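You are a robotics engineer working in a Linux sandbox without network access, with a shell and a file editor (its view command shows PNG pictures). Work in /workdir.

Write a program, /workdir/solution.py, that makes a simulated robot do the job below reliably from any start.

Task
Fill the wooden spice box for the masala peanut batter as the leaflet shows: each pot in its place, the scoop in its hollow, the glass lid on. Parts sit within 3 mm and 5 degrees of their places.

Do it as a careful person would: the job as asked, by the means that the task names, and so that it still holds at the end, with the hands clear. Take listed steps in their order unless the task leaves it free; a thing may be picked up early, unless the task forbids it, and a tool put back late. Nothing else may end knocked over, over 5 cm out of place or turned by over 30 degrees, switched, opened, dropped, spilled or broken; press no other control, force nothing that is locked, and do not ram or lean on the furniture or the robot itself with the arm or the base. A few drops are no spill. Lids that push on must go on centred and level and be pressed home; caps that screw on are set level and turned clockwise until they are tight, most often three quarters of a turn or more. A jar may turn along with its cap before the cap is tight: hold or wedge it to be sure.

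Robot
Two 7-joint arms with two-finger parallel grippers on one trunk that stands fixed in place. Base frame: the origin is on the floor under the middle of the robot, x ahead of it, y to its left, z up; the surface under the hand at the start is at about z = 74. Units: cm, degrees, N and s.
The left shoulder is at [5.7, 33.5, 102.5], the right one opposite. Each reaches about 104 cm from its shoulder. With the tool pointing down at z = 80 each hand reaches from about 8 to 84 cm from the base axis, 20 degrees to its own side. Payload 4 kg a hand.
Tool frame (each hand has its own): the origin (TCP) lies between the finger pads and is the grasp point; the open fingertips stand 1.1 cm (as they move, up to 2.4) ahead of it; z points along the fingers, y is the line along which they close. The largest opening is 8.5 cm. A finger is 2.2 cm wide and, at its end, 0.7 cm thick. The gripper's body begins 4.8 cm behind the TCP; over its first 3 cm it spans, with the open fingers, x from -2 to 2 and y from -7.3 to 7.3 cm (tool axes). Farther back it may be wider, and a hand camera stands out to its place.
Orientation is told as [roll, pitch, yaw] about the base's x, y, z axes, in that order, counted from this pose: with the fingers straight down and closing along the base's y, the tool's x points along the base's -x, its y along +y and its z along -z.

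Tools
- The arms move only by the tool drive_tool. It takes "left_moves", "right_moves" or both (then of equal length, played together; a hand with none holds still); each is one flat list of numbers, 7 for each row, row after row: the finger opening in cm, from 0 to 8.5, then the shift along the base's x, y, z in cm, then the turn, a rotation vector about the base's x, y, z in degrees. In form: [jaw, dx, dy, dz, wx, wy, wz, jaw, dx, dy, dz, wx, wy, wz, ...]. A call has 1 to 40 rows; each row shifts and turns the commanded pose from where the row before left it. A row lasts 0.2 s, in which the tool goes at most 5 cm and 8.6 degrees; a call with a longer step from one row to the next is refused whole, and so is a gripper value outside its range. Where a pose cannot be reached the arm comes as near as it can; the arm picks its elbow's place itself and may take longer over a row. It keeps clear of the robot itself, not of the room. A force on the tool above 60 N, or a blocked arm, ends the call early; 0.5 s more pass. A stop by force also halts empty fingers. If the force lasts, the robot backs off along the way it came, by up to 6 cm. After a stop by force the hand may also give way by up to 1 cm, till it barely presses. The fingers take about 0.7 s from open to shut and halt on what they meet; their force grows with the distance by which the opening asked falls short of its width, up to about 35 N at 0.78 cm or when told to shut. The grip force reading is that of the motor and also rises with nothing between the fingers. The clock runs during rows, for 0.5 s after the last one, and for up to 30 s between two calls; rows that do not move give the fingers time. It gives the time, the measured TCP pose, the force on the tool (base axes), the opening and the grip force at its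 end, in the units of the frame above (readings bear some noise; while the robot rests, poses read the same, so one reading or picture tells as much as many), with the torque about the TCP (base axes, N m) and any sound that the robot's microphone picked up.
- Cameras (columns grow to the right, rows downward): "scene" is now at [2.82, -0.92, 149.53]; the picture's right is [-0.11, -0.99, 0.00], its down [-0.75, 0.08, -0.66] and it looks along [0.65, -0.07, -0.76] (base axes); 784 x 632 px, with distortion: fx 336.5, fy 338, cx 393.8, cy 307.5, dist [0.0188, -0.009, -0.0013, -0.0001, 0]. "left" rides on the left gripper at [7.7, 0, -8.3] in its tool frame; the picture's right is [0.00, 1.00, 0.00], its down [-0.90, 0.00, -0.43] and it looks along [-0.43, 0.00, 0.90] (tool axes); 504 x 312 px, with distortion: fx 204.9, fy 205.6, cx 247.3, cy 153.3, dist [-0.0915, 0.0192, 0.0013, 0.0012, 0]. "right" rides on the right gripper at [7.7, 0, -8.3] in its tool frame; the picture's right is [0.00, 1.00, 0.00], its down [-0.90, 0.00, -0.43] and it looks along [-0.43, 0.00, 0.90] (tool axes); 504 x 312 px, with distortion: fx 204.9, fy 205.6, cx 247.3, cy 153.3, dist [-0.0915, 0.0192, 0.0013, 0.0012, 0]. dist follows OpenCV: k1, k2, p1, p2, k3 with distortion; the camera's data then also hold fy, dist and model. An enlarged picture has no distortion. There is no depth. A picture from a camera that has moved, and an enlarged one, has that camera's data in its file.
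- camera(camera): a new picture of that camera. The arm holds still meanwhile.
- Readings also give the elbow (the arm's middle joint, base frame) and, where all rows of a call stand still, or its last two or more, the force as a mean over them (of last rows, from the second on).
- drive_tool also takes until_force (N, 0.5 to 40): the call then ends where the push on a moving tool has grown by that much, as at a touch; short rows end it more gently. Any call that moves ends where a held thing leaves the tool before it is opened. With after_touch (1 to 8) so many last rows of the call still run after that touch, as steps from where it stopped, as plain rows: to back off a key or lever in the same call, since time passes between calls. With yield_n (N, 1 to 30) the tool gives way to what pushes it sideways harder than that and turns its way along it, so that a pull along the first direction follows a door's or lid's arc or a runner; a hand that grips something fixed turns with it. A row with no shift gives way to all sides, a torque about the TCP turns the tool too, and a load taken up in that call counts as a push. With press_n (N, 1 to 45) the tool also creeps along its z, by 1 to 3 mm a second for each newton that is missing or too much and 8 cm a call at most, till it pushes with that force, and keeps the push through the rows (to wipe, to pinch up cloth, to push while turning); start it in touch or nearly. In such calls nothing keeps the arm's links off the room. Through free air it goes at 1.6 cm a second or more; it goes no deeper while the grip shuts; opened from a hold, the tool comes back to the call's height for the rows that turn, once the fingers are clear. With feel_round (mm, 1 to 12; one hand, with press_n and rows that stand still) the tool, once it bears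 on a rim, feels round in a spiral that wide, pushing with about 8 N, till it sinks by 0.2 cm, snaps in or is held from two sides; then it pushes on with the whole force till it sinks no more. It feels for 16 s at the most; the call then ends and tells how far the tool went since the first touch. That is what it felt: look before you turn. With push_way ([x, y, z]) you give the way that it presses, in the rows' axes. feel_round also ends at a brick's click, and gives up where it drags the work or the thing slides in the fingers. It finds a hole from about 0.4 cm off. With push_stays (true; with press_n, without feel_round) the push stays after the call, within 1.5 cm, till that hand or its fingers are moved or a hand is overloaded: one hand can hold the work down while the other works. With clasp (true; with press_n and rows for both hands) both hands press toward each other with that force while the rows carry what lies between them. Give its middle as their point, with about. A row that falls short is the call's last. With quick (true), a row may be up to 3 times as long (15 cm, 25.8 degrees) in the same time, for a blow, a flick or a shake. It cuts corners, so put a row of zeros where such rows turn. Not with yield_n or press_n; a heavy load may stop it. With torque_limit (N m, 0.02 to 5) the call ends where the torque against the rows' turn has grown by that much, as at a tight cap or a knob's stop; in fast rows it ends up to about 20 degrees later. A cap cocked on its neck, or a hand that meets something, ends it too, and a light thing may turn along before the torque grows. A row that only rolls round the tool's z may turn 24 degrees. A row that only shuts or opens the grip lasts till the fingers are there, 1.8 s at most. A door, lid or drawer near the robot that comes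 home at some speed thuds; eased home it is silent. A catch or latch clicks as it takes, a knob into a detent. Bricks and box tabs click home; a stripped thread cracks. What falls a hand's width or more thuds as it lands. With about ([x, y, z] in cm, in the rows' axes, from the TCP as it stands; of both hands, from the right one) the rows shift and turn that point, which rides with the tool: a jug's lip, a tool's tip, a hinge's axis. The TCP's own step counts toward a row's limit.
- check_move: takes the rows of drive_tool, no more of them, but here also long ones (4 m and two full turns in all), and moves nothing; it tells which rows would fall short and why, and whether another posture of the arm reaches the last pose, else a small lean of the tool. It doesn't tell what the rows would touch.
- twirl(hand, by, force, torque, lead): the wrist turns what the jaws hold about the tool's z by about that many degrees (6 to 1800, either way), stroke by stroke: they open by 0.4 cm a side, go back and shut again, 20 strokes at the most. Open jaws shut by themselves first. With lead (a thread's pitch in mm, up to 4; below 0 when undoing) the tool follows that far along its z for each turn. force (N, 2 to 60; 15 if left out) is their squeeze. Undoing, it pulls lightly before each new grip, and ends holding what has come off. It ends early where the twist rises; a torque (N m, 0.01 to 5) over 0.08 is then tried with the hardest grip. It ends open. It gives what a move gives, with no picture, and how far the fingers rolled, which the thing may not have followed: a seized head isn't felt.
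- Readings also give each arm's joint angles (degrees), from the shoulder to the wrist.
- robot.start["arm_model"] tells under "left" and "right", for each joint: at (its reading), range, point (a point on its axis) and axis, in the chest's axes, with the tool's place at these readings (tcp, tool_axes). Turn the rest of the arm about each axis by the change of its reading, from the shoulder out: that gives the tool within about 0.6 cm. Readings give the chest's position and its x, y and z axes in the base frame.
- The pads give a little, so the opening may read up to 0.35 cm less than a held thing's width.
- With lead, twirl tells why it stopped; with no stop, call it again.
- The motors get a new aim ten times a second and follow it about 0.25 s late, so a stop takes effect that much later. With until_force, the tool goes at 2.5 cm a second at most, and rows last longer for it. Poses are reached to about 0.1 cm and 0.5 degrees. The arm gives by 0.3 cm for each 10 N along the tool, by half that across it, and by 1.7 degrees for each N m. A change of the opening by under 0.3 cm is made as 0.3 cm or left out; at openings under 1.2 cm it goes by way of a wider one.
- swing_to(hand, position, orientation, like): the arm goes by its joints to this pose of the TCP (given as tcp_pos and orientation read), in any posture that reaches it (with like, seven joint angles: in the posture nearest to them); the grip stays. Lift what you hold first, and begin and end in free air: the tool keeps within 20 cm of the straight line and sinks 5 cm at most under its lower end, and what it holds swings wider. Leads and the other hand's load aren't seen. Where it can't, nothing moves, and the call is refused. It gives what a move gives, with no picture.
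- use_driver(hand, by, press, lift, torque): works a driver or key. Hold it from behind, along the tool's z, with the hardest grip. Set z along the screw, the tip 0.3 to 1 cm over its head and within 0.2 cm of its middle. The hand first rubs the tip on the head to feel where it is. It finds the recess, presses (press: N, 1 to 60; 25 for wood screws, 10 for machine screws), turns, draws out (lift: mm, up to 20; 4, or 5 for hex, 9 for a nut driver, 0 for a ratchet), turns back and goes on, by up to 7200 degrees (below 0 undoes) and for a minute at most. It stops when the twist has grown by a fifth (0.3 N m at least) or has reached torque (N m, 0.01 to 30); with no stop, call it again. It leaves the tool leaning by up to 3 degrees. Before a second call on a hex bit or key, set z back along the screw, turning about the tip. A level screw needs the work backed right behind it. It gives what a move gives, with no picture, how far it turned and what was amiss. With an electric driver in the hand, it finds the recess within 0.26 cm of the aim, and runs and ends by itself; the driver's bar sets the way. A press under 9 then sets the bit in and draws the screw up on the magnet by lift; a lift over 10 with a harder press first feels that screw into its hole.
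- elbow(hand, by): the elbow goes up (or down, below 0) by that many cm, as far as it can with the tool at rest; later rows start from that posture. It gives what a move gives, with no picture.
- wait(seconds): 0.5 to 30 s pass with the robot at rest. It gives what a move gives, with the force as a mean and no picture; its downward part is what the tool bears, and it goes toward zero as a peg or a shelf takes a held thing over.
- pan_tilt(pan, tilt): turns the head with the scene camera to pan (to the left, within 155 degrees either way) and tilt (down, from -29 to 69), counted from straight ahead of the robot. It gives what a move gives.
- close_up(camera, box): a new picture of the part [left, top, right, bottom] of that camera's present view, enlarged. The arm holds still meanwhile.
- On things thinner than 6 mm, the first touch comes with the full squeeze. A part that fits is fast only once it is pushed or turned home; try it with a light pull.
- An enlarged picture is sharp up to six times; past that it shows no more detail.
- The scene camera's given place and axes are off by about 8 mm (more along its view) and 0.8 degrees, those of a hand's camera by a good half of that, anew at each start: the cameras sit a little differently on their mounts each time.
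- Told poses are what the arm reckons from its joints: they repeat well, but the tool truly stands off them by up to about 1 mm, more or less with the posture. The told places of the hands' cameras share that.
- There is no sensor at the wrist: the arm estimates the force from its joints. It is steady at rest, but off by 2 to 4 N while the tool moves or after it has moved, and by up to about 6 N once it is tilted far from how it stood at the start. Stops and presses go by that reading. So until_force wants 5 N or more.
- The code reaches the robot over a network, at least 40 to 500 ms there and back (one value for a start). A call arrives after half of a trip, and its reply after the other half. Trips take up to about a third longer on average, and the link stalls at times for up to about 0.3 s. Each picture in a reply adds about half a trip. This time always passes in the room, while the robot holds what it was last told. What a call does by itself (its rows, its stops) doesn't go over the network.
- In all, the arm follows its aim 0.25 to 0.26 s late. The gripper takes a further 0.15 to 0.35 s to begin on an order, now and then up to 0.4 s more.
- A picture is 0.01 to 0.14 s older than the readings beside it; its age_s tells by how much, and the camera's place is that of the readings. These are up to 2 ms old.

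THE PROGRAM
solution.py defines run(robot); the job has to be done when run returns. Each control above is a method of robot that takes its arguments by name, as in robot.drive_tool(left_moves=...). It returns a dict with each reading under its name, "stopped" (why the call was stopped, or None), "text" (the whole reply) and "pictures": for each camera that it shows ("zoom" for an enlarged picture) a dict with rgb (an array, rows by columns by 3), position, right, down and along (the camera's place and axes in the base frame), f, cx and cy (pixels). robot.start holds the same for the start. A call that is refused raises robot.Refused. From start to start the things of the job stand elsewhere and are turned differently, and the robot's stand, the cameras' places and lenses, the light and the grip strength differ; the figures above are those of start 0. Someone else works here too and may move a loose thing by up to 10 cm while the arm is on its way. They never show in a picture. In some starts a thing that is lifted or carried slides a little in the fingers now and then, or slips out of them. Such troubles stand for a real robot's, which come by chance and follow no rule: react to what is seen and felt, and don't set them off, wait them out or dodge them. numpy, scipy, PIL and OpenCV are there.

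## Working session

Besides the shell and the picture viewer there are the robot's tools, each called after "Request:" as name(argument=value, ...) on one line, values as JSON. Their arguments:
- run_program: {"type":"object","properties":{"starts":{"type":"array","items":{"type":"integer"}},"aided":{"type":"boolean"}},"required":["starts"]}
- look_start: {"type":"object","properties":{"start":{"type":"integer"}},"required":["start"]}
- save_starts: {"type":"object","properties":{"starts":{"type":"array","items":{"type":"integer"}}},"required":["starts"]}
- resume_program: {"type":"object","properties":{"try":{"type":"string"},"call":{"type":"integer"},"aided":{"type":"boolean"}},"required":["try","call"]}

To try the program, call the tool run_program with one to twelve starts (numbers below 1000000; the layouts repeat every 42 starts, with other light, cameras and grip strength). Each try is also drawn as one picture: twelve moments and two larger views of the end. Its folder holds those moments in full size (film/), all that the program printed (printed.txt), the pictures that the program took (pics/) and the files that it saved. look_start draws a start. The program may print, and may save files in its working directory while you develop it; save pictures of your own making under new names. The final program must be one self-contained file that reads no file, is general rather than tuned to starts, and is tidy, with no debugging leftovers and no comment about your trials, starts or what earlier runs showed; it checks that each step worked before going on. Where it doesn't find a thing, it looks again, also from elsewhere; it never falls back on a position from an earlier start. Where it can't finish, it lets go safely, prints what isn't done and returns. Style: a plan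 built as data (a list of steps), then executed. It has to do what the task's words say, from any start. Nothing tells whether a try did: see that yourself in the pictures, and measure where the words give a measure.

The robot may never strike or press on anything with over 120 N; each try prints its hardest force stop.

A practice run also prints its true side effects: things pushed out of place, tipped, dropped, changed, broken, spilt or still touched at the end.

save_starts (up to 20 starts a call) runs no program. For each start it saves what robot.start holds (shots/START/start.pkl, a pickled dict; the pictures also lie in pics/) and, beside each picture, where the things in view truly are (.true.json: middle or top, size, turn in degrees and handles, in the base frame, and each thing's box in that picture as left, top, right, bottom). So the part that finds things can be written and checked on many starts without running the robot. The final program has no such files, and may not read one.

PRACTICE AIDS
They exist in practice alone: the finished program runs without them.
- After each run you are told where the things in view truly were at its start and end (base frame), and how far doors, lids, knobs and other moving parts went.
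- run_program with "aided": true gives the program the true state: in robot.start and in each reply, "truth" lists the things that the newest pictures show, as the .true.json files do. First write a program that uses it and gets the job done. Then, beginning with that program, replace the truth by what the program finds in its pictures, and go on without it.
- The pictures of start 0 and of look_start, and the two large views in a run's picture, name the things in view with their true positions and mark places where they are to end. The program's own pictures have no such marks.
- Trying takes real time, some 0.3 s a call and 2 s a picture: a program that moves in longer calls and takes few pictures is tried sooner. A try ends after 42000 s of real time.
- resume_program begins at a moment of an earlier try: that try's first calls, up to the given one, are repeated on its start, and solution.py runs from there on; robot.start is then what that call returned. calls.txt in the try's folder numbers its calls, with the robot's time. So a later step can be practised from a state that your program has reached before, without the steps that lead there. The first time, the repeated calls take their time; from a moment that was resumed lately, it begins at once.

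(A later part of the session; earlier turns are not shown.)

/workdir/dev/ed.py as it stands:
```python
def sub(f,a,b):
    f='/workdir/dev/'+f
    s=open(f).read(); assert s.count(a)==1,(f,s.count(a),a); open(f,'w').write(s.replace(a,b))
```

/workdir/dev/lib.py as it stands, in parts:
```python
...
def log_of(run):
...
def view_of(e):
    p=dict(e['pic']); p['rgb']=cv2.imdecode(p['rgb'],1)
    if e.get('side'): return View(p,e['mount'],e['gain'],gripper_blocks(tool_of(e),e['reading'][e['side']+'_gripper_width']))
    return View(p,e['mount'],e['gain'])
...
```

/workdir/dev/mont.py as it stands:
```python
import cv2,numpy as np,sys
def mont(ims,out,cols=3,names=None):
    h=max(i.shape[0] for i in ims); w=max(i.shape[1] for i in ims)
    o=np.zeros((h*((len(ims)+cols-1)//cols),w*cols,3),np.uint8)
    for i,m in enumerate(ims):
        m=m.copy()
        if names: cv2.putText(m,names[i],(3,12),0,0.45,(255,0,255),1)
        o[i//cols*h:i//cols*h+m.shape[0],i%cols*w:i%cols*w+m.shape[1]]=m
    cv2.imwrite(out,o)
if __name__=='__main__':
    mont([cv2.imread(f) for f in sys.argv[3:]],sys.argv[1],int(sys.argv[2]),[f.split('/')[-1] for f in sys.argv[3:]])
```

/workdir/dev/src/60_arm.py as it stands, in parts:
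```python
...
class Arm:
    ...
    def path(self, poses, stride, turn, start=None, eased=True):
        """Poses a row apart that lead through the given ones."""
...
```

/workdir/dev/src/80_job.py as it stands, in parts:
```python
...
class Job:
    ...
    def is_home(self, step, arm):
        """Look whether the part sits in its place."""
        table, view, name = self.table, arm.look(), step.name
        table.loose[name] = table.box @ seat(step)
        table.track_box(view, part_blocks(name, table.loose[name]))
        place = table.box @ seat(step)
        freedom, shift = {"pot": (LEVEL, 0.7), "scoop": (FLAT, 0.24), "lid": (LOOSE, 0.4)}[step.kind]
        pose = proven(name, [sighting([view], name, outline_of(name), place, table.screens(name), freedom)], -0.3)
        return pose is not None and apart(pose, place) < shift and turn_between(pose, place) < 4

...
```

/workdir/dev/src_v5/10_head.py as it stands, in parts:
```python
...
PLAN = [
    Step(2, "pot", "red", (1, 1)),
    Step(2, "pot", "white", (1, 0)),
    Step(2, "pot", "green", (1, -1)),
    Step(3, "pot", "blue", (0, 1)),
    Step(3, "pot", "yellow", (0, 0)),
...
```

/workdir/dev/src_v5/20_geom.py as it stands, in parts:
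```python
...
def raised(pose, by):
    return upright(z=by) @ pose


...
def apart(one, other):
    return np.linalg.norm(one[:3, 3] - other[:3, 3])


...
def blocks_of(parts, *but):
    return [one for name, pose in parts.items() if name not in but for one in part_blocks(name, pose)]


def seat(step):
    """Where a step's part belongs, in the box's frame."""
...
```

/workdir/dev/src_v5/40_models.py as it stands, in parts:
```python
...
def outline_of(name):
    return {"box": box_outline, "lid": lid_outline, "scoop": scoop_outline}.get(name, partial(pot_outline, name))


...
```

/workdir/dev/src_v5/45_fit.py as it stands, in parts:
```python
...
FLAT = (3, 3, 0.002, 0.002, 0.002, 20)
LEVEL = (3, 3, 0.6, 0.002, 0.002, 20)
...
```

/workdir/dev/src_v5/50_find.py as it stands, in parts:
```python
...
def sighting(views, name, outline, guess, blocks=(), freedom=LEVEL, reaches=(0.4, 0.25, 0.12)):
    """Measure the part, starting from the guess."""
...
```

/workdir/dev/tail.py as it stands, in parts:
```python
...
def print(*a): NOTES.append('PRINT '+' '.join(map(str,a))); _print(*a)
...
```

Request:
run_program(starts=[54,58,61,66,98,105], aided=true)

```text
start 54: the program ran to its end; ended at 664 s after 366 calls; force stops 0; side effects: none; picture: runs/020_start54/film.png
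truly, at the start (base frame, cm): wooden spice box middle [70.8, -9.6, 75.6], turned -90.0 degrees; red chilli pot middle [80.0, 13.8, 77.3], turned 144.0 degrees; white salt pot middle [80.2, 22.1, 77.3], turned -45.0 degrees; green mint pot middle [58.1, -27.5, 77.3], turned -89.0 degrees; blue cumin pot middle [73.6, 38.5, 76.5], turned 37.0 degrees; yellow turmeric pot middle [58.0, -44.3, 77.3], turned -93.0 degrees; black pepper pot middle [64.6, 27.8, 77.3], turned 15.0 degrees; pink rock salt pot middle [58.0, -35.9, 77.3], turned -88.0 degrees; purple carom pot middle [52.3, 0.9, 76.5], turned 152.0 degrees; orange chaat pot middle [72.7, 21.0, 77.3], turned -92.0 degrees; wooden scoop middle [56.6, 13.8, 75.6], turned 107.0 degrees; glass lid middle [74.4, -36.0, 78.0], turned 0.0 degrees; lid tray middle [70.0, -35.9, 74.7], turned -90.0 degrees; spice tray middle [69.7, 21.0, 74.7], turned -90.0 degrees
truly, at the end (base frame, cm): wooden spice box middle [70.9, -9.5, 75.6], turned -90.0 degrees; red chilli pot middle [79.4, -2.7, 77.1], turned 180.0 degrees; white salt pot middle [79.4, -9.5, 77.1], turned -90.0 degrees; green mint pot middle [79.5, -16.3, 77.1], turned 180.0 degrees; blue cumin pot middle [72.7, -2.7, 77.1], turned 0.0 degrees; yellow turmeric pot middle [72.6, -9.5, 77.1], turned -90.0 degrees; black pepper pot middle [72.7, -16.3, 77.1], turned 0.0 degrees; pink rock salt pot middle [65.8, -2.7, 77.1], turned -90.0 degrees; purple carom pot middle [65.9, -9.5, 77.1], turned 180.0 degrees; orange chaat pot middle [65.8, -16.3, 77.1], turned 0.0 degrees; wooden scoop middle [61.2, -9.7, 77.4], turned -90.0 degrees; glass lid middle [70.8, -9.5, 79.2], turned 90.0 degrees; lid tray middle [70.0, -35.9, 74.7], turned -90.0 degrees
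black: the right arm did not get where it was sent (stopped in row 6 (right hand): the held thing left the tool; the commanded pose is now the measured one)
pink: the right arm did not get where it was sent (stopped in row 6 (right hand): the held thing left the tool; the commanded pose is now the measured one)
The spice box is filled and shut.
wall 76.0 elbow 44.19 leant 0 calls 366 clock 664.2 cpu 81 feels 1 aligns 0

start 58: the program ran to its end; ended at 550 s after 325 calls; force stops 0; side effects: none; picture: runs/020_start58/film.png
truly, at the start (base frame, cm): wooden spice box middle [71.3, -7.7, 75.6], turned -95.0 degrees; red chilli pot middle [56.0, 19.0, 77.3], turned 178.0 degrees; white salt pot middle [71.6, 51.0, 76.5], turned 13.0 degrees; green mint pot middle [58.0, -29.1, 77.3], turned -89.0 degrees; blue cumin pot middle [75.8, 29.7, 77.3], turned -8.0 degrees; yellow turmeric pot middle [58.1, -45.9, 77.3], turned -93.0 degrees; black pepper pot middle [75.1, 13.2, 77.3], turned -100.0 degrees; pink rock salt pot middle [58.1, -37.5, 77.3], turned -88.0 degrees; purple carom pot middle [52.0, -16.7, 76.5], turned -13.0 degrees; orange chaat pot middle [71.3, 20.6, 77.3], turned -91.0 degrees; wooden scoop middle [58.4, 10.5, 75.6], turned 26.0 degrees; glass lid middle [74.5, -37.4, 78.0], turned 0.0 degrees; spice tray middle [68.3, 20.5, 74.7], turned -89.0 degrees; lid tray middle [70.1, -37.5, 74.7], turned -90.0 degrees
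truly, at the end (base frame, cm): wooden spice box middle [71.3, -7.7, 75.6], turned -95.0 degrees; red chilli pot middle [80.5, -1.5, 77.1], turned 175.0 degrees; white salt pot middle [79.8, -8.3, 77.1], turned -95.0 degrees; green mint pot middle [79.4, -15.2, 77.1], turned 176.0 degrees; blue cumin pot middle [73.7, -1.1, 77.1], turned -4.0 degrees; yellow turmeric pot middle [73.1, -7.8, 77.1], turned -5.0 degrees; black pepper pot middle [72.5, -14.6, 77.1], turned -95.0 degrees; pink rock salt pot middle [66.9, -0.5, 77.1], turned -95.0 degrees; purple carom pot middle [66.3, -7.3, 77.1], turned -5.0 degrees; orange chaat pot middle [65.8, -14.1, 77.1], turned -5.0 degrees; wooden scoop middle [61.8, -6.8, 77.4], turned -95.0 degrees; glass lid middle [71.4, -7.7, 79.2], turned 85.0 degrees; lid tray middle [70.1, -37.5, 74.7], turned -90.0 degrees
red: it is not between the fingers
yellow: it does not look seated
The spice box is filled and shut.
wall 74.0 elbow 47.49 leant 0 calls 325 clock 549.4 cpu 57 feels 2 aligns 2

start 61: the program ran to its end; ended at 558 s after 279 calls; force stops 0; side effects: none; picture: runs/020_start61/film.png
truly, at the start (base frame, cm): wooden spice box middle [72.4, -19.8, 75.6], turned -87.0 degrees; red chilli pot middle [76.8, 15.2, 77.3], turned -83.0 degrees; white salt pot middle [62.9, 11.4, 77.3], turned 113.0 degrees; green mint pot middle [52.8, -14.2, 76.5], turned 48.0 degrees; blue cumin pot middle [69.8, 18.7, 77.3], turned -88.0 degrees; yellow turmeric pot middle [56.4, -53.6, 77.3], turned 177.0 degrees; black pepper pot middle [68.4, 29.5, 76.5], turned 130.0 degrees; pink rock salt pot middle [54.6, -27.4, 76.5], turned -153.0 degrees; purple carom pot middle [59.1, 0.8, 77.3], turned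 -42.0 degrees; orange chaat pot middle [70.2, 10.3, 77.3], turned -89.0 degrees; wooden scoop middle [55.4, 11.7, 75.6], turned 94.0 degrees; glass lid middle [73.9, -46.8, 78.0], turned -1.0 degrees; spice tray middle [67.2, 10.1, 74.7], turned -87.0 degrees; lid tray middle [69.5, -46.8, 74.7], turned -91.0 degrees
truly, at the end (base frame, cm): wooden spice box middle [72.4, -19.8, 75.6], turned -87.0 degrees; red chilli pot middle [80.6, -12.5, 77.1], turned -87.0 degrees; white salt pot middle [81.0, -19.3, 77.1], turned 93.0 degrees; green mint pot middle [81.3, -26.1, 77.1], turned 93.0 degrees; blue cumin pot middle [73.8, -13.0, 77.1], turned 3.0 degrees; yellow turmeric pot middle [74.1, -19.6, 77.1], turned -176.0 degrees; black pepper pot middle [74.6, -26.4, 77.1], turned -177.0 degrees; pink rock salt pot middle [67.1, -13.3, 77.1], turned -87.0 degrees; purple carom pot middle [67.4, -20.0, 77.1], turned 3.0 degrees; orange chaat pot middle [67.8, -26.8, 77.1], turned 3.0 degrees; wooden scoop middle [62.9, -20.4, 77.4], turned -87.0 degrees; glass lid middle [72.4, -19.8, 79.2], turned -87.0 degrees; lid tray middle [69.5, -46.8, 74.7], turned -91.0 degrees
The spice box is filled and shut.
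wall 66.5 elbow 45.09 leant 0 calls 279 clock 557.4 cpu 56 feels 1 aligns 0

start 66: the program ran to its end; ended at 591 s after 302 calls; force stops 0; side effects: none; picture: runs/020_start66/film.png
truly, at the start (base frame, cm): wooden spice box middle [71.7, -7.5, 75.6], turned -90.0 degrees; red chilli pot middle [58.7, 20.4, 77.3], turned -29.0 degrees; white salt pot middle [72.1, 10.8, 77.3], turned -88.0 degrees; green mint pot middle [57.7, -27.6, 77.3], turned -89.0 degrees; blue cumin pot middle [83.3, 46.2, 76.5], turned 159.0 degrees; yellow turmeric pot middle [57.4, -55.8, 76.5], turned 139.0 degrees; black pepper pot middle [67.0, 52.6, 76.5], turned -179.0 degrees; pink rock salt pot middle [57.3, -35.0, 77.3], turned 162.0 degrees; purple carom pot middle [54.6, -8.8, 76.5], turned -67.0 degrees; orange chaat pot middle [72.2, 19.2, 77.3], turned -93.0 degrees; wooden scoop middle [74.9, 26.7, 75.6], turned 177.0 degrees; glass lid middle [74.1, -36.0, 78.0], turned 0.0 degrees; spice tray middle [69.2, 19.3, 74.7], turned -91.0 degrees
truly, at the end (base frame, cm): wooden spice box middle [71.7, -7.5, 75.6], turned -90.0 degrees; red chilli pot middle [80.4, -0.7, 77.1], turned -90.0 degrees; white salt pot middle [80.3, -7.5, 77.1], turned -90.0 degrees; green mint pot middle [80.4, -14.3, 77.1], turned 180.0 degrees; blue cumin pot middle [73.6, -0.7, 77.1], turned 180.0 degrees; yellow turmeric pot middle [73.5, -7.5, 77.1], turned 90.0 degrees; black pepper pot middle [73.6, -14.2, 77.1], turned 90.0 degrees; pink rock salt pot middle [66.8, -0.6, 77.1], turned 180.0 degrees; purple carom pot middle [66.7, -7.4, 77.1], turned -90.0 degrees; orange chaat pot middle [66.7, -14.3, 77.1], turned 0.0 degrees; wooden scoop middle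 [62.2, -7.6, 77.4], turned -91.0 degrees; glass lid middle [71.7, -7.5, 79.2], turned 90.0 degrees; lid tray middle [69.7, -36.0, 74.7], turned -90.0 degrees
orange: the left arm did not get where it was sent (stopped in row 5 (left hand): the held thing left the tool; the commanded pose is now the measured one)
The spice box is filled and shut.
wall 79.0 elbow 49.8 leant 0 calls 302 clock 591.0 cpu 55 feels 0 aligns 0

start 98: the program ran to its end; ended at 625 s after 337 calls; force stops 0; side effects: none; picture: runs/020_start98/film.png
truly, at the start (base frame, cm): wooden spice box middle [73.6, -17.3, 75.6], turned -90.0 degrees; red chilli pot middle [78.9, 19.3, 77.3], turned 10.0 degrees; white salt pot middle [78.7, -0.2, 77.3], turned -119.0 degrees; green mint pot middle [57.7, -37.6, 77.3], turned -89.0 degrees; blue cumin pot middle [77.7, 9.8, 77.3], turned 9.0 degrees; yellow turmeric pot middle [57.7, -54.4, 77.3], turned -93.0 degrees; black pepper pot middle [72.9, 30.5, 76.5], turned 11.0 degrees; pink rock salt pot middle [57.7, -46.0, 77.3], turned -88.0 degrees; purple carom pot middle [58.2, 8.9, 77.3], turned 147.0 degrees; orange chaat pot middle [71.3, 9.7, 77.3], turned -90.0 degrees; wooden scoop middle [55.2, -18.4, 74.8], turned -94.0 degrees; glass lid middle [74.1, -46.0, 78.0], turned 0.0 degrees; spice tray middle [68.3, 9.6, 74.7], turned -88.0 degrees; lid tray middle [69.7, -46.0, 74.7], turned -90.0 degrees
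truly, at the end (base frame, cm): wooden spice box middle [73.6, -17.3, 75.6], turned -90.0 degrees; red chilli pot middle [82.1, -10.5, 77.1], turned 1.0 degrees; white salt pot middle [82.2, -17.2, 77.1], turned -179.0 degrees; green mint pot middle [82.3, -24.0, 77.1], turned 0.0 degrees; blue cumin pot middle [75.3, -10.6, 77.1], turned 1.0 degrees; yellow turmeric pot middle [75.4, -17.2, 77.1], turned -180.0 degrees; black pepper pot middle [75.5, -24.1, 77.1], turned 1.0 degrees; pink rock salt pot middle [68.5, -10.6, 77.1], turned -90.0 degrees; purple carom pot middle [68.6, -17.3, 77.1], turned -180.0 degrees; orange chaat pot middle [68.6, -24.1, 77.1], turned 1.0 degrees; wooden scoop middle [64.0, -17.4, 77.4], turned -89.0 degrees; glass lid middle [73.6, -17.3, 79.2], turned -89.0 degrees; lid tray middle [69.7, -46.0, 74.7], turned -90.0 degrees
yellow: the fingers met something on the way down
The spice box is filled and shut.
wall 69.0 elbow 46.19 leant 0 calls 337 clock 625.0 cpu 67 feels 3 aligns 1

start 105: the program ran to its end; ended at 701 s after 391 calls; force stops 0; side effects: none; picture: runs/020_start105/film.png
truly, at the start (base frame, cm): wooden spice box middle [73.4, -16.4, 75.6], turned -87.0 degrees; red chilli pot middle [53.9, -14.4, 76.5], turned 90.0 degrees; white salt pot middle [77.9, 30.7, 76.5], turned -117.0 degrees; green mint pot middle [54.9, -26.5, 76.5], turned -179.0 degrees; blue cumin pot middle [79.6, 12.6, 77.3], turned -161.0 degrees; yellow turmeric pot middle [56.9, -53.5, 77.3], turned -97.0 degrees; black pepper pot middle [61.8, 33.8, 76.5], turned 5.0 degrees; pink rock salt pot middle [57.6, -45.1, 77.3], turned -92.0 degrees; purple carom pot middle [79.9, 2.7, 77.3], turned -46.0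 degrees; orange chaat pot middle [72.7, 11.0, 77.3], turned -92.0 degrees; wooden scoop middle [57.9, 9.0, 75.6], turned -90.0 degrees; glass lid middle [73.9, -46.3, 78.0], turned -4.0 degrees; spice tray middle [69.7, 11.0, 74.7], turned -90.0 degrees
truly, at the end (base frame, cm): wooden spice box middle [73.5, -16.4, 75.6], turned -87.0 degrees; red chilli pot middle [81.7, -9.0, 77.1], turned 3.0 degrees; white salt pot middle [82.1, -15.8, 77.1], turned -177.0 degrees; green mint pot middle [82.5, -22.6, 77.1], turned 93.0 degrees; blue cumin pot middle [74.9, -9.4, 77.1], turned -177.0 degrees; yellow turmeric pot middle [75.3, -16.2, 77.1], turned -86.0 degrees; black pepper pot middle [75.6, -23.0, 77.1], turned 3.0 degrees; pink rock salt pot middle [68.1, -9.9, 77.1], turned -86.0 degrees; purple carom pot middle [68.4, -16.7, 77.1], turned 3.0 degrees; orange chaat pot middle [68.9, -23.4, 77.1], turned 3.0 degrees; wooden scoop middle [64.0, -16.9, 77.4], turned -87.0 degrees; glass lid middle [73.5, -16.3, 79.2], turned -87.0 degrees; lid tray middle [69.5, -46.0, 74.7], turned -94.0 degrees
white: it is not between the fingers
The spice box is filled and shut.
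wall 68.5 elbow 48.21 leant 0 calls 391 clock 701.1 cpu 87 feels 7 aligns 1
```

```bash
cd /workdir/runs && grep -B6 -A3 "PRINT black\|PRINT pink" 020_start54/notes.txt | grep -v "merit\|PIC" | cut -c1-200; echo; grep -B6 -A2 "PRINT orange" 020_start66/notes.txt | grep -v "merit\|PIC" | cut -c1-200; echo; grep -B22 -A3 "PRINT yellow" 020_start58/notes.txt | cut -c1-200
```

```text
149 drive r 2 move<reach_for 271.0 [63.86, 27.67, 87.22] [0.3, 39.9, -165.2] E [-0.43, 120.5] w 7.23 0.1 F [0.7, -3.5, 1.1]  
150 drive r 16 feel<descend<take 274.9 [63.86, 27.65, 80.14] [0.4, 39.9, -165.1] E [1.2, 116.9] w 7.23 0.1 F [-0.8, -3.4, 3.0]  
152 drive r 3 set_jaw<take 277.1 [63.89, 27.64, 80.24] [-0.3, 40.1, -165.6] E [1.1, 117.21] w 4.79 18.5 F [-0.6, -3.0, 3.5]  
153 drive r 7 move<take 278.8 [63.8, 27.71, 87.6] [-0.5, 40.1, -165.6] E [-0.49, 120.91] w 3.83 0.0 F [-1.6, -3.1, 0.9] stopped in row 6 (right hand): the held thing left the tool; the comma 
PRINT black: the right arm did not get where it was sent (stopped in row 6 (right hand): the held thing left the tool; the commanded pose is now the measured one)
154 drive r 3 set_jaw<let_go 280.4 [63.81, 27.73, 87.59] [-0.3, 40.0, -165.6] E [-0.49, 120.81] w 5.51 0.1 F [-0.5, -3.3, -1.0]  
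155 drive r 10 go_to_rest<clear_for<examine 283.1 [42.93, 5.68, 97.0] [-0.2, 10.1, -133.6] E [-21.61, 139.7] w 5.51 0.0 F [2.0, 0.3, 0.0]  
156 swing r 0 go_to_rest<clear_for<examine 286.9 [42.0, -54.07, 104.04] [-0.1, 4.9, 154.8] E [-37.91, 143.61] w 5.51 0.0 F [3.0, 0.3, 0.4]  
--
237 drive r 2 move<reach_for 442.7 [58.03, -36.16, 86.97] [0.0, 10.0, -88.9] E [-51.01, 130.8] w 7.23 0.0 F [2.3, -0.9, 0.0]  
238 drive r 16 feel<descend<take 446.6 [58.09, -36.06, 79.96] [-0.1, 10.0, -88.3] E [-51.72, 127.7] w 7.23 0.1 F [3.3, -0.7, 1.4]  
240 drive r 3 set_jaw<take 448.7 [58.1, -36.08, 80.01] [0.0, 10.0, -88.4] E [-51.68, 127.71] w 4.79 18.2 F [3.4, -0.9, 1.5]  
241 drive r 7 move<take 450.2 [58.08, -36.1, 87.0] [0.1, 9.9, -88.4] E [-50.8, 130.91] w 3.83 0.1 F [0.5, -2.3, 2.3] stopped in row 6 (right hand): the held thing left the tool; the comma 
PRINT pink: the right arm did not get where it was sent (stopped in row 6 (right hand): the held thing left the tool; the commanded pose is now the measured one)
242 drive r 3 set_jaw<let_go 451.9 [58.07, -36.12, 86.97] [0.0, 10.0, -88.4] E [-50.8, 130.91] w 5.51 0.0 F [1.5, -2.7, 1.7]  
243 drive r 17 move<examine 456.0 [52.92, -35.66, 97.24] [-0.1, 25.1, 177.2] E [-36.81, 143.61] w 8.51 0.0 F [1.1, -0.4, 2.2]  

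219 drive l 2 move<reach_for 430.6 [72.36, 19.77, 87.12] [-0.2, 29.9, 87.3] E [47.0, 114.39] w 7.18 0.0 F [-0.4, -1.1, 0.2]  
220 drive l 16 feel<descend<take 434.6 [72.35, 19.77, 80.13] [-0.2, 29.9, 87.3] E [47.81, 111.0] w 7.18 0.1 F [-0.2, 1.1, 0.4]  
222 drive l 3 set_jaw<take 437.2 [72.35, 19.78, 80.13] [-0.3, 29.9, 87.3] E [47.81, 111.0] w 4.79 40.3 F [-0.6, 1.5, 0.7]  
223 drive l 7 move<take 439.0 [72.3, 19.62, 86.7] [-0.2, 29.8, 87.3] E [47.09, 114.11] w 3.8 0.0 F [-1.1, -0.2, 1.4] stopped in row 5 (left hand): the held thing left the tool; the comman 
PRINT orange: the left arm did not get where it was sent (stopped in row 5 (left hand): the held thing left the tool; the commanded pose is now the measured one)
224 drive l 3 set_jaw<let_go 440.8 [72.3, 19.62, 86.73] [-0.2, 29.9, 87.3] E [47.09, 114.11] w 5.47 0.1 F [-1.2, -0.3, 1.4]  
225 drive l 15 move<examine 444.7 [67.2, 20.14, 97.21] [-0.1, 25.2, 167.6] E [38.51, 136.89] w 8.47 0.1 F [0.4, -3.7, 1.3]  

155 drive r 17 move<insert 287.9 [72.53, -8.06, 87.59] [-0.1, 15.0, 175.3] E [-22.1, 127.02] w 4.79 28.5 F [-0.1, -1.2, -2.3]  
156 PIC 56 right yellow align<insert
157 PIC 57 zoom yellow measure_hold<align<insert
      fit yellow measure_hold<align<insert [72.81, -8.01, 82.16, 0.05, -0.63, -4.74] d[0.06, -0.01, 0.01, -0.02, -0.63, -0.07] 0.82 27
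      fit outline track_box<align<insert [71.33, -7.59, 74.01, -0.06, -0.01, -5.0] d[0.22, 0.24, -0.06, -0.06, -0.02, -0.35] 0.90 87
      fit outline track_box<align<insert [71.34, -7.59, 74.01, -0.07, -0.01, -5.0] d[0.22, 0.24, -0.06, -0.06, -0.02, -0.36] 0.92 87
158 drive r 2 move<insert 289.9 [72.85, -7.87, 87.67] [0.0, 14.5, 175.4] E [-21.89, 126.49] w 4.79 28.7 F [-0.7, -0.5, 0.0]  
159 drive r 10 feel<insert 292.5 [72.91, -7.85, 83.3] [0.0, 14.5, 175.3] E [-21.49, 124.88] w 4.79 28.7 F [1.3, 1.0, 1.2]  
160 PIC 58 right yellow align<insert
161 PIC 59 zoom yellow measure_hold<align<insert
      fit yellow measure_hold<align<insert [73.12, -7.77, 77.92, -0.04, -0.09, -4.86] d[-0.01, -0.0, -0.01, -0.02, 0.04, -0.09] 0.82 27
      fit outline track_box<align<insert [71.34, -7.57, 74.04, -0.1, 0.04, -5.04] d[-0.0, 0.02, 0.02, -0.1, 0.03, -0.04] 0.85 89
      fit outline track_box<align<insert [71.34, -7.57, 74.04, -0.1, 0.04, -5.04] d[0.0, 0.02, 0.02, -0.1, 0.03, -0.04] 0.85 89
162 drive r 2 move<insert 294.5 [72.91, -7.85, 83.32] [0.0, 14.5, 175.3] E [-21.49, 124.88] w 4.79 29.0 F [1.3, 1.0, 1.2]  
163 drive r 16 feel<insert 298.3 [72.93, -7.8, 79.86] [-0.1, 14.7, 175.4] E [-21.01, 123.48] w 4.79 28.8 F [-1.9, -2.5, 7.3]  
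164 drive r 3 set_jaw<release 300.4 [72.92, -7.79, 79.85] [-0.1, 14.8, 175.4] E [-21.0, 123.6] w 5.53 0.0 F [1.4, -0.9, 1.7]  
165 drive r 7 rise<release 302.4 [72.93, -7.86, 86.54] [0.0, 14.4, 175.1] E [-21.6, 126.01] w 5.53 0.0 F [-0.1, -2.3, -3.3]  
166 drive r 3 set_jaw 304.3 [72.92, -7.87, 86.51] [0.0, 14.4, 175.1] E [-21.6, 126.01] w 8.52 0.1 F [0.0, -2.3, -3.3]  
167 PIC 60 right yellow is_home
      fit outline track_box<is_home [71.33, -7.57, 74.04, -0.09, -0.04, -4.93] d[-0.0, -0.01, 0.01, -0.09, -0.04, 0.11] 0.90 112
      fit outline track_box<is_home [71.33, -7.57, 74.04, -0.09, -0.04, -4.93] d[-0.0, -0.01, 0.01, -0.09, -0.04, 0.12] 0.90 112
      merit yellow 1.76 [72.8, -7.6, 73.77, 0.0, -0.0, -5.2]
PRINT yellow: it does not look seated
169 drive r 2 move<reach_for 306.0 [72.7, -7.68, 86.79] [0.0, 19.6, 175.0] E [-21.01, 128.09] w 5.59 0.1 F [0.5, 0.4, -3.1]  
170 PIC 61 right yellow reach_for
      merit yellow 1.89 [73.23, -7.76, 74.61, 0.0, -0.0, -5.18]
```

```bash
cd /workdir/dev && cat > h2.py <<'EOF'
from lib import *
import os
out=[]
for run in sorted(r for r in os.listdir('/workdir/runs') if r[:3] in sys.argv[1:] and os.path.exists(f'/workdir/runs/{r}/log.pkl')):
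    L=log_of(run)
    for i,e in enumerate(L):
        if e['tag'].startswith('is_home') and e['name'] not in('scoop','lid'):
            step=[s for s in PLAN if s.name==e['name']][0]; v=view_of(e); name=e['name']
            box=L[i+1]['loose']['box']; place=box@seat(step)
            blocks=blocks_of({**e['loose'],**{n:box@p for n,p in e['seated'].items()},'box':box},name)
            r=[]
            for fr,up in ((FLAT,0),(LEVEL,0),(FLAT,-1.0),(FLAT,-2.6)):
                p=raised(place,up); s=sighting([v],name,outline_of(name),p,blocks,fr); r+=[apart(s.pose,p),s.merit]
            out.append((run,i,name,np.round(r,2)))
A=np.array([o[3] for o in out]); print(len(A)); print(np.percentile(A,[0,5,50,95,100],axis=0).round(2))
for o in sorted(out,key=lambda o:-o[3][0])[:6]: print(o)
EOF
python h2.py 020 015 014 013
```

```text
125
[[0.01 1.2  0.02 1.2  0.   0.25 0.   0.  ]
 [0.02 1.7  0.04 1.73 0.1  0.65 0.   0.  ]
 [0.06 1.97 0.1  1.97 0.3  1.51 0.   0.  ]
 [0.13 2.   0.37 2.   0.42 1.89 0.   0.  ]
 [0.27 2.   0.94 2.   0.46 1.94 0.   0.  ]]
('013_start45', 53, 'yellow', array([0.27, 1.93, 0.39, 1.92, 0.32, 1.89, 0.  , 0.  ]))
('014_start46', 132, 'yellow', array([0.18, 1.83, 0.21, 1.83, 0.22, 1.81, 0.  , 0.  ]))
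('020_start61', 54, 'yellow', array([0.18, 1.78, 0.2 , 1.78, 0.38, 1.84, 0.  , 0.  ]))
('020_start105', 82, 'yellow', array([0.16, 1.85, 0.14, 1.86, 0.38, 1.86, 0.  , 0.  ]))
('020_start98', 87, 'pink', array([0.14, 2.  , 0.18, 2.  , 0.16, 0.57, 0.  , 0.  ]))
('014_start50', 102, 'yellow', array([0.13, 1.87, 0.21, 1.86, 0.28, 1.94, 0.  , 0.  ]))
```

```bash
cd /workdir/dev && cat > e5.py <<'EOF'
from ed import sub
sub('src/80_job.py','''{"pot": (LEVEL, 0.7), "scoop"''','''{"pot": (FLAT, 0.45), "scoop"''')
EOF
python e5.py; ./build.sh chaos.py
```

```text
1759 ../solution.py
```

Request:
run_program(starts=[49,56,60,103], aided=true)

```text
start 49: the program ran to its end; ended at 1805 s after 1047 calls; force stops 0; side effects: none; picture: runs/021_start49/film.png
truly, at the start (base frame, cm): wooden spice box middle [73.2, -7.7, 75.6], turned -94.0 degrees; red chilli pot middle [57.7, 27.3, 77.3], turned -94.0 degrees; white salt pot middle [65.1, 13.2, 77.3], turned -44.0 degrees; green mint pot middle [59.2, -34.4, 77.3], turned -102.0 degrees; blue cumin pot middle [80.0, 23.2, 77.3], turned -99.0 degrees; yellow turmeric pot middle [61.3, -55.3, 76.5], turned 40.0 degrees; black pepper pot middle [70.6, 27.4, 77.3], turned 123.0 degrees; pink rock salt pot middle [58.4, -43.8, 77.3], turned -33.0 degrees; purple carom pot middle [82.1, 11.2, 77.3], turned -91.0 degrees; orange chaat pot middle [73.2, 19.7, 77.3], turned -93.0 degrees; wooden scoop middle [51.3, 13.5, 74.8], turned -103.0 degrees; glass lid middle [74.1, -36.0, 78.0], turned 0.0 degrees; lid tray middle [69.7, -36.0, 74.7], turned -90.0 degrees; spice tray middle [70.2, 19.7, 74.7], turned -91.0 degrees
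truly, at the end (base frame, cm): wooden spice box middle [73.2, -7.7, 75.6], turned -94.0 degrees; red chilli pot middle [82.4, -1.6, 77.1], turned 176.0 degrees; white salt pot middle [81.8, -8.3, 77.1], turned -94.0 degrees; green mint pot middle [81.3, -15.1, 77.1], turned -95.0 degrees; blue cumin pot middle [75.6, -1.0, 77.1], turned 86.0 degrees; yellow turmeric pot middle [75.0, -7.8, 77.1], turned 175.0 degrees; black pepper pot middle [74.6, -14.6, 77.1], turned -94.0 degrees; pink rock salt pot middle [68.8, -0.4, 77.1], turned -4.0 degrees; purple carom pot middle [68.3, -7.3, 77.1], turned -94.0 degrees; orange chaat pot middle [67.8, -14.0, 77.1], turned -94.0 degrees; wooden scoop middle [51.4, 11.1, 75.0], turned -86.0 degrees; glass lid middle [73.2, -7.6, 79.2], turned 86.0 degrees; lid tray middle [69.7, -36.0, 74.7], turned -90.0 degrees
.5, 77.6], 35, 7, False)
blue: CHAOS row 7
   examine blue true [76.3, 10.0, 77.2] -34.0 tilt 90 | got ([76.3, 9.8, 77.2], -2, 90, True)
   hand over False
   examine blue true [62.6, 14.5, 77.2] -48.0 tilt 90 | got ([62.5, 14.5, 77.2], 0, 90, True)
blue: it is not upright yet
   hand over True
   examine blue true [58.0, -27.1, 77.3] 45.0 tilt 0 | got ([57.9, -27.3, 77.4], 134, 0, False)
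yellow: CHAOS row 2
   examine yellow true [58.4, -53.3, 76.4] 35.0 tilt 90 | got ([58.3, -53.3, 76.3], 32, 90, True)
   hand over True
   examine yellow true [68.7, 8.6, 77.6] -147.0 tilt 7 | got ([68.9, 8.5, 77.5], -148, 0, False)
black: CHAOS row 8
   examine black true [72.1, 10.1, 77.2] 124.0 tilt 90 | got ([71.9, 9.9, 77.4], 80, 90, True)
   hand over False
   examine black true [62.5, 15.5, 77.2] 112.0 tilt 90 | got ([62.4, 15.4, 77.2], 0, 90, True)
black: it is not upright yet
   hand over False
   examine black true [61.5, 26.5, 77.2] 156.0 tilt 90 | got ([61.5, 26.5, 77.1], 45, 90, True)
black: it is not upright yet
   hand over True
   examine black true [58.2, -27.0, 77.3] -135.0 tilt 0 | got ([58.1, -27.2, 77.3], -136, 0, False)
pink: CHAOS row 0
   examine pink true [57.8, -44.1, 77.3] -34.0 tilt 0 | got ([57.7, -44.2, 77.3], 56, 0, False)
purple: CHAOS row 5
   examine purple true [73.2, -0.2, 82.1] -97.0 tilt 0 | got ([73.3, -0.4, 82.1], 82, 0, False)
orange: CHAOS row 8
   examine orange true [67.6, -6.6, 82.0] -54.0 tilt 90 | got ([67.7, -6.8, 82.0], 68, 90, True)
   hand over True
   examine orange true [57.8, -44.2, 77.3] -124.0 tilt 0 | got ([57.7, -44.3, 77.3], 56, 0, False)
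scoop: CHAOS row 0
   examine scoop true [52.5, 11.0, 75.0] -82.0 tilt 90 | got ([52.4, 10.8, 75.0], 97, 90, True)
scoop: the fingers met something on the way down
   examine scoop true [52.5, 11.0, 75.0] -82.0 tilt 90 | got ([52.4, 11.0, 75.0], -82, 97, True)
scoop: the fingers met something on the way down
   examine scoop true [52.5, 11.0, 75.0] -82.0 tilt 90 | got ([52.4, 11.0, 75.0], -82, 96, True)
scoop: the fingers did not get it
   examine scoop true [51.4, 11.1, 75.0] -86.0 tilt 90 | got ([51.3, 11.1, 75.0], -87, 90, True)
scoop: the fingers met something on the way down
   examine scoop true [51.4, 11.1, 75.0] -86.0 tilt 90 | got ([51.3, 11.1, 75.0], -87, 90, True)
lid: CHAOS row 10
   examine lid true [73.2, -14.4, 80.7] 70.0 tilt 12 | got ([73.1, -14.6, 80.7], -21, 13, False)
bad ['scoop']
wall 78.0 elbow 45.8 leant 0 calls 1047 clock 1805.0 cpu 374 feels 0 aligns -2

start 56: the program ran to its end; ended at 1708 s after 1103 calls; force stops 0; side effects: spice mint on the floor; picture: runs/021_start56/film.png
truly, at the start (base frame, cm): wooden spice box middle [73.6, -17.3, 75.6], turned -90.0 degrees; red chilli pot middle [78.9, 19.3, 77.3], turned 10.0 degrees; white salt pot middle [78.7, -0.2, 77.3], turned -119.0 degrees; green mint pot middle [57.7, -37.6, 77.3], turned -89.0 degrees; blue cumin pot middle [77.7, 9.8, 77.3], turned 9.0 degrees; yellow turmeric pot middle [57.7, -54.4, 77.3], turned -93.0 degrees; black pepper pot middle [72.9, 30.5, 76.5], turned 11.0 degrees; pink rock salt pot middle [57.7, -46.0, 77.3], turned -88.0 degrees; purple carom pot middle [58.2, 8.9, 77.3], turned 147.0 degrees; orange chaat pot middle [71.3, 9.7, 77.3], turned -90.0 degrees; wooden scoop middle [55.2, -18.4, 74.8], turned -94.0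 degrees; glass lid middle [74.1, -46.0, 78.0], turned 0.0 degrees; spice tray middle [68.3, 9.6, 74.7], turned -88.0 degrees; lid tray middle [69.7, -46.0, 74.7], turned -90.0 degrees
truly, at the end (base frame, cm): wooden spice box middle [73.6, -17.3, 75.6], turned -90.0 degrees; red chilli pot middle [82.2, -10.5, 77.1], turned 91.0 degrees; white salt pot middle [82.3, -17.3, 77.1], turned -179.0 degrees; green mint pot middle [36.5, -63.5, 2.5], turned 171.0 degrees; blue cumin pot middle [75.4, -10.5, 77.1], turned 0.0 degrees; yellow turmeric pot middle [75.4, -17.3, 77.1], turned 1.0 degrees; black pepper pot middle [75.5, -24.1, 77.1], turned -90.0 degrees; pink rock salt pot middle [68.6, -10.5, 77.1], turned -90.0 degrees; purple carom pot middle [68.6, -17.4, 77.1], turned 91.0 degrees; orange chaat pot middle [59.0, 15.0, 77.2], turned -36.0 degrees; wooden scoop middle [60.2, -18.6, 74.8], turned -85.0 degrees; glass lid middle [73.6, -17.3, 79.2], turned 90.0 degrees; lid tray middle [69.7, -46.0, 74.7], turned -90.0 degrees
0.6, -53.5, 77.2] 116.0 tilt 90 | got ([60.7, -53.3, 77.2], -84, 90, True)
yellow: the fingers met something on the way down
   examine yellow true [60.6, -53.5, 77.2] 116.0 tilt 90 | got ([60.7, -53.4, 77.2], -84, 90, True)
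   hand over True
   examine yellow true [57.6, 1.0, 77.3] 90.0 tilt 0 | got ([57.6, 1.1, 77.3], 0, 0, False)
   examine black true [72.9, 30.5, 76.5] 11.0 tilt 0 | got ([72.9, 30.6, 76.5], 12, 0, False)
black: CHAOS row 6
   examine black true [67.7, -13.8, 79.6] 73.0 tilt 90 | got ([67.8, -13.7, 79.7], 67, 90, True)
   hand over True
   examine black true [57.4, 0.4, 77.3] -90.0 tilt 0 | got ([57.4, 0.6, 77.3], 0, 0, False)
pink: CHAOS row 10
   examine pink true [66.0, -17.7, 79.7] -92.0 tilt 0 | got ([66.0, -17.6, 79.8], -2, 0, False)
purple: CHAOS row 11
   examine purple true [68.6, -17.3, 78.1] -180.0 tilt 47 | got ([68.5, -17.2, 77.8], 1, 40, False)
orange: CHAOS row 8
   examine orange true [74.3, -13.0, 82.0] -58.0 tilt 90 | got ([74.3, -12.9, 81.9], 46, 90, True)
   hand over False
   examine orange true [63.2, 6.5, 77.2] 35.0 tilt 90 | got ([63.1, 6.6, 77.2], 1, 90, True)
orange: it is not upright yet
   hand over False
   examine orange true [58.5, 16.0, 77.2] -39.0 tilt 90 | got ([58.5, 16.1, 77.3], 1, 90, True)
orange: it is not upright yet
   hand over False
   examine orange true [61.0, 4.5, 77.2] 40.0 tilt 90 | got ([60.9, 4.6, 77.2], 0, 90, True)
orange: it is not upright yet
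   hand over False
   examine orange true [59.0, 15.0, 77.2] -36.0 tilt 90 | got ([59.0, 15.1, 77.3], 0, 90, True)
orange: it is not upright yet
scoop: CHAOS row 1
   examine scoop true [60.2, -18.6, 74.8] -85.0 tilt 0 | got ([60.1, -18.4, 74.8], -84, 0, False)
   examine scoop true [60.2, -18.6, 74.8] -85.0 tilt 0 | got ([60.1, -18.4, 74.8], -84, 0, False)
scoop: neither arm can bring it to its place
   examine scoop true [60.2, -18.6, 74.8] -85.0 tilt 0 | got ([60.1, -18.4, 74.8], -84, 0, False)
scoop: neither arm can bring it to its place
   examine scoop true [60.2, -18.6, 74.8] -85.0 tilt 0 | got ([60.1, -18.4, 74.8], -84, 0, False)
scoop: neither arm can bring it to its place
   examine scoop true [60.2, -18.6, 74.8] -85.0 tilt 0 | got ([60.1, -18.4, 74.8], -84, 0, False)
scoop: neither arm can bring it to its place
lid: CHAOS row 6
   examine lid true [74.5, -31.3, 80.8] 45.0 tilt 10 | got ([74.5, -31.1, 80.8], 137, 10, False)
bad ['green', 'orange', 'scoop']
wall 65.5 elbow 47.8 leant 0 calls 1103 clock 1708.4 cpu 396 feels -5 aligns -6

start 60: the program ran to its end; ended at 1945 s after 1001 calls; force stops 0; side effects: none; picture: runs/021_start60/film.png
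truly, at the start (base frame, cm): wooden spice box middle [72.5, -19.3, 75.6], turned -92.0 degrees; red chilli pot middle [63.7, 18.5, 77.3], turned -129.0 degrees; white salt pot middle [68.6, 0.8, 77.3], turned -115.0 degrees; green mint pot middle [54.8, -19.7, 76.5], turned 133.0 degrees; blue cumin pot middle [64.6, 37.7, 76.5], turned 71.0 degrees; yellow turmeric pot middle [58.2, -56.3, 77.3], turned -90.0 degrees; black pepper pot middle [56.1, 16.1, 77.3], turned 16.0 degrees; pink rock salt pot middle [53.1, -29.1, 76.5], turned 37.0 degrees; purple carom pot middle [60.5, 3.6, 77.3], turned -54.0 degrees; orange chaat pot middle [71.7, 9.3, 77.3], turned -90.0 degrees; wooden scoop middle [80.8, 17.3, 75.6], turned -57.0 degrees; glass lid middle [74.2, -47.2, 78.0], turned 3.0 degrees; spice tray middle [68.7, 9.2, 74.7], turned -88.0 degrees; lid tray middle [69.8, -47.4, 74.7], turned -87.0 degrees
truly, at the end (base frame, cm): wooden spice box middle [72.5, -19.4, 75.6], turned -92.0 degrees; red chilli pot middle [81.4, -12.9, 77.1], turned -1.0 degrees; white salt pot middle [81.2, -19.7, 77.1], turned -92.0 degrees; green mint pot middle [81.0, -26.4, 77.1], turned 178.0 degrees; blue cumin pot middle [74.6, -12.7, 77.1], turned 88.0 degrees; yellow turmeric pot middle [74.3, -19.5, 77.1], turned -2.0 degrees; black pepper pot middle [74.2, -26.3, 77.1], turned -2.0 degrees; pink rock salt pot middle [67.8, -12.4, 77.1], turned -2.0 degrees; purple carom pot middle [67.6, -19.2, 77.1], turned -2.0 degrees; orange chaat pot middle [67.3, -26.1, 77.1], turned 88.0 degrees; wooden scoop middle [72.7, -7.4, 75.0], turned -1.0 degrees; glass lid middle [72.6, -19.4, 79.2], turned 88.0 degrees; lid tray middle [69.8, -47.4, 74.7], turned -87.0 degrees
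54.7, -20.0, 76.5], -48, 0, False)
black: CHAOS row 1
   examine black true [58.0, 12.2, 77.3] 15.0 tilt 0 | got ([57.9, 12.2, 77.3], 15, 0, False)
pink: the fingers met something on the way down
   examine pink true [55.1, -25.5, 76.5] 37.0 tilt 0 | got ([54.9, -25.6, 76.6], 37, 0, False)
pink: CHAOS row 7
   examine pink true [67.7, -12.3, 77.1] -2.0 tilt 0 | got ([67.6, -12.5, 77.2], -2, 0, False)
purple: CHAOS row 3
   examine purple true [59.1, -6.8, 77.3] -67.0 tilt 97 | got ([58.9, -6.9, 77.4], 20, 97, True)
   hand over True
   examine purple true [68.2, 0.5, 77.3] -25.0 tilt 0 | got ([68.0, 0.4, 77.4], 65, 0, False)
orange: CHAOS row 3
   examine orange true [72.7, -6.6, 77.2] 91.0 tilt 112 | got ([72.5, -6.8, 77.2], 88, 111, True)
   hand over True
   examine orange true [58.4, -7.3, 77.3] 120.0 tilt 18 | got ([58.2, -7.4, 77.4], 27, 19, False)
scoop: CHAOS row 10
   examine scoop true [70.5, -8.6, 77.9] -58.0 tilt 63 | got ([70.4, -8.8, 77.7], -59, 57, False)
   examine scoop true [70.5, -8.6, 77.9] -58.0 tilt 63 | got ([70.4, -8.7, 77.6], -58, 53, False)
   examine scoop true [70.5, -8.6, 77.9] -58.0 tilt 63 | got ([70.4, -8.7, 77.8], -59, 57, False)
scoop: the fingers met something on the way down
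   examine scoop true [70.5, -8.9, 78.1] -48.0 tilt 66 | got ([70.4, -9.1, 78.0], -48, 60, False)
   examine scoop true [70.5, -8.9, 78.1] -48.0 tilt 66 | got ([70.4, -9.1, 77.9], -49, 58, False)
   examine scoop true [70.5, -8.9, 78.1] -48.0 tilt 66 | got False
scoop: the scoop is not where it seemed to be
   examine scoop true [70.5, -8.9, 78.1] -48.0 tilt 66 | got ([70.4, -9.1, 78.0], -49, 58, False)
   examine scoop true [70.5, -8.9, 78.1] -48.0 tilt 66 | got ([70.4, -9.0, 78.0], -49, 59, False)
   examine scoop true [70.5, -8.9, 78.1] -48.0 tilt 66 | got ([70.4, -9.0, 78.0], -49, 59, False)
   examine scoop true [70.5, -8.9, 78.1] -48.0 tilt 66 | got ([70.4, -9.1, 78.0], -49, 60, False)
   examine scoop true [70.5, -8.9, 78.1] -48.0 tilt 66 | got ([70.4, -9.0, 78.0], -49, 62, False)
   examine scoop true [70.5, -8.9, 78.1] -48.0 tilt 66 | got ([70.4, -9.0, 78.0], -49, 63, False)
scoop: no grasp suits it
scoop: the fingers met something on the way down
   examine scoop true [72.7, -7.4, 75.0] -1.0 tilt 90 | got ([72.7, -7.5, 75.5], 179, 90, True)
lid: CHAOS row 0
   examine lid true [74.2, -46.3, 78.0] 5.0 tilt 0 | got ([74.0, -46.4, 78.0], 94, 0, False)
bad ['scoop']
wall 69.0 elbow 49.19 leant 0 calls 1001 clock 1945.1 cpu 362 feels 7 aligns 3

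start 103: the program ran to its end; ended at 1514 s after 852 calls; force stops 0; side effects: spice rock salt on the floor; picture: runs/021_start103/film.png
truly, at the start (base frame, cm): wooden spice box middle [72.4, -19.8, 75.6], turned -87.0 degrees; red chilli pot middle [76.8, 15.2, 77.3], turned -83.0 degrees; white salt pot middle [62.9, 11.4, 77.3], turned 113.0 degrees; green mint pot middle [52.8, -14.2, 76.5], turned 48.0 degrees; blue cumin pot middle [69.8, 18.6, 77.3], turned -88.0 degrees; yellow turmeric pot middle [56.3, -53.7, 77.3], turned 177.0 degrees; black pepper pot middle [68.4, 29.5, 76.5], turned 130.0 degrees; pink rock salt pot middle [54.6, -27.5, 76.5], turned -153.0 degrees; purple carom pot middle [59.1, 0.8, 77.3], turned -42.0 degrees; orange chaat pot middle [70.2, 10.3, 77.3], turned -89.0 degrees; wooden scoop middle [55.4, 11.7, 75.6], turned 94.0 degrees; glass lid middle [73.9, -46.9, 78.0], turned -1.0 degrees; spice tray middle [67.2, 10.1, 74.7], turned -87.0 degrees
truly, at the end (base frame, cm): wooden spice box middle [72.4, -19.8, 75.6], turned -87.0 degrees; red chilli pot middle [80.6, -12.5, 77.1], turned -87.0 degrees; white salt pot middle [81.0, -19.3, 77.1], turned 93.0 degrees; green mint pot middle [81.4, -26.2, 77.1], turned 93.0 degrees; blue cumin pot middle [73.9, -13.0, 77.1], turned -87.0 degrees; yellow turmeric pot middle [74.2, -19.7, 77.1], turned -177.0 degrees; black pepper pot middle [74.6, -26.6, 77.1], turned -177.0 degrees; pink rock salt pot middle [30.2, -12.1, 2.4], turned 4.0 degrees; purple carom pot middle [67.4, -20.0, 77.1], turned 3.0 degrees; orange chaat pot middle [67.8, -26.8, 77.1], turned 3.0 degrees; wooden scoop middle [62.8, -20.4, 77.4], turned -87.0 degrees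; glass lid middle [72.4, -19.8, 79.2], turned -87.0 degrees; lid tray middle [69.5, -46.8, 74.7], turned -91.0 degrees
0, 90, True)
white: it is not upright yet
   hand over True
   examine white true [71.6, 2.0, 77.3] 135.0 tilt 0 | got ([71.7, 1.9, 77.3], -45, 0, False)
green: CHAOS row 6
   examine green true [69.5, -21.6, 79.7] 76.0 tilt 0 | got ([69.6, -21.7, 79.8], 75, 0, False)
blue: CHAOS row 5
   examine blue true [70.3, 3.3, 77.2] -44.0 tilt 90 | got ([70.5, 3.2, 77.2], 46, 90, True)
   hand over True
   examine blue true [71.5, 2.0, 77.3] -45.0 tilt 0 | got ([71.6, 1.9, 77.3], 45, 0, False)
yellow: CHAOS row 1
   examine yellow true [58.5, -48.6, 77.3] -161.0 tilt 0 | got ([58.6, -48.8, 77.3], 19, 0, False)
black: CHAOS row 14
   examine black true [73.2, -11.8, 82.1] 168.0 tilt 0 | got ([73.4, -11.9, 82.2], 78, 0, False)
pink: CHAOS row 1
   examine pink true [30.2, -12.1, 2.4] 4.0 tilt 90 | got False
pink: the pink is not where it seemed to be
   examine pink true [30.2, -12.1, 2.4] 4.0 tilt 90 | got ([59.2, 0.7, 77.3], 48, 0, False)
   examine pink true [30.2, -12.1, 2.4] 4.0 tilt 90 | got ([59.2, 0.6, 77.2], 48, 0, False)
   examine pink true [30.2, -12.1, 2.4] 4.0 tilt 90 | got ([59.1, 0.8, 77.2], 48, 4, False)
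   examine pink true [30.2, -12.1, 2.4] 4.0 tilt 90 | got ([59.1, 0.8, 77.4], 48, 3, False)
   examine pink true [30.2, -12.1, 2.4] 4.0 tilt 90 | got ([59.2, 0.7, 77.3], 48, 0, False)
   examine pink true [30.2, -12.1, 2.4] 4.0 tilt 90 | got ([59.3, 0.6, 77.0], 48, 5, False)
pink: no grasp suits it
   examine pink true [30.2, -12.1, 2.4] 4.0 tilt 90 | got ([59.2, 0.7, 77.0], 48, 3, False)
   examine pink true [30.2, -12.1, 2.4] 4.0 tilt 90 | got ([59.2, 0.7, 77.3], 49, 0, False)
   examine pink true [30.2, -12.1, 2.4] 4.0 tilt 90 | got ([59.2, 0.7, 77.4], 49, 0, False)
   examine pink true [30.2, -12.1, 2.4] 4.0 tilt 90 | got ([59.4, 0.7, 76.5], 48, 0, False)
   examine pink true [30.2, -12.1, 2.4] 4.0 tilt 90 | got False
pink: the pink is not where it seemed to be
pink: the pink is nowhere to be seen
purple: CHAOS row 7
   examine purple true [66.9, -17.4, 79.7] -2.0 tilt 0 | got ([67.0, -17.5, 79.7], -2, 0, False)
orange: CHAOS row 14
   examine orange true [67.6, -26.8, 77.1] 3.0 tilt 0 | got ([67.8, -27.0, 77.1], 3, 0, False)
scoop: CHAOS row 20
   examine scoop true [61.4, -13.5, 78.0] -29.0 tilt 0 | got ([61.5, -13.5, 78.0], -29, 0, False)
lid: CHAOS row 11
   examine lid true [74.4, -26.4, 80.7] -74.0 tilt 12 | got ([74.4, -26.5, 80.6], 16, 12, False)
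bad ['pink']
wall 66.0 elbow 46.48 leant 0 calls 852 clock 1513.7 cpu 232 feels -1 aligns -2
```

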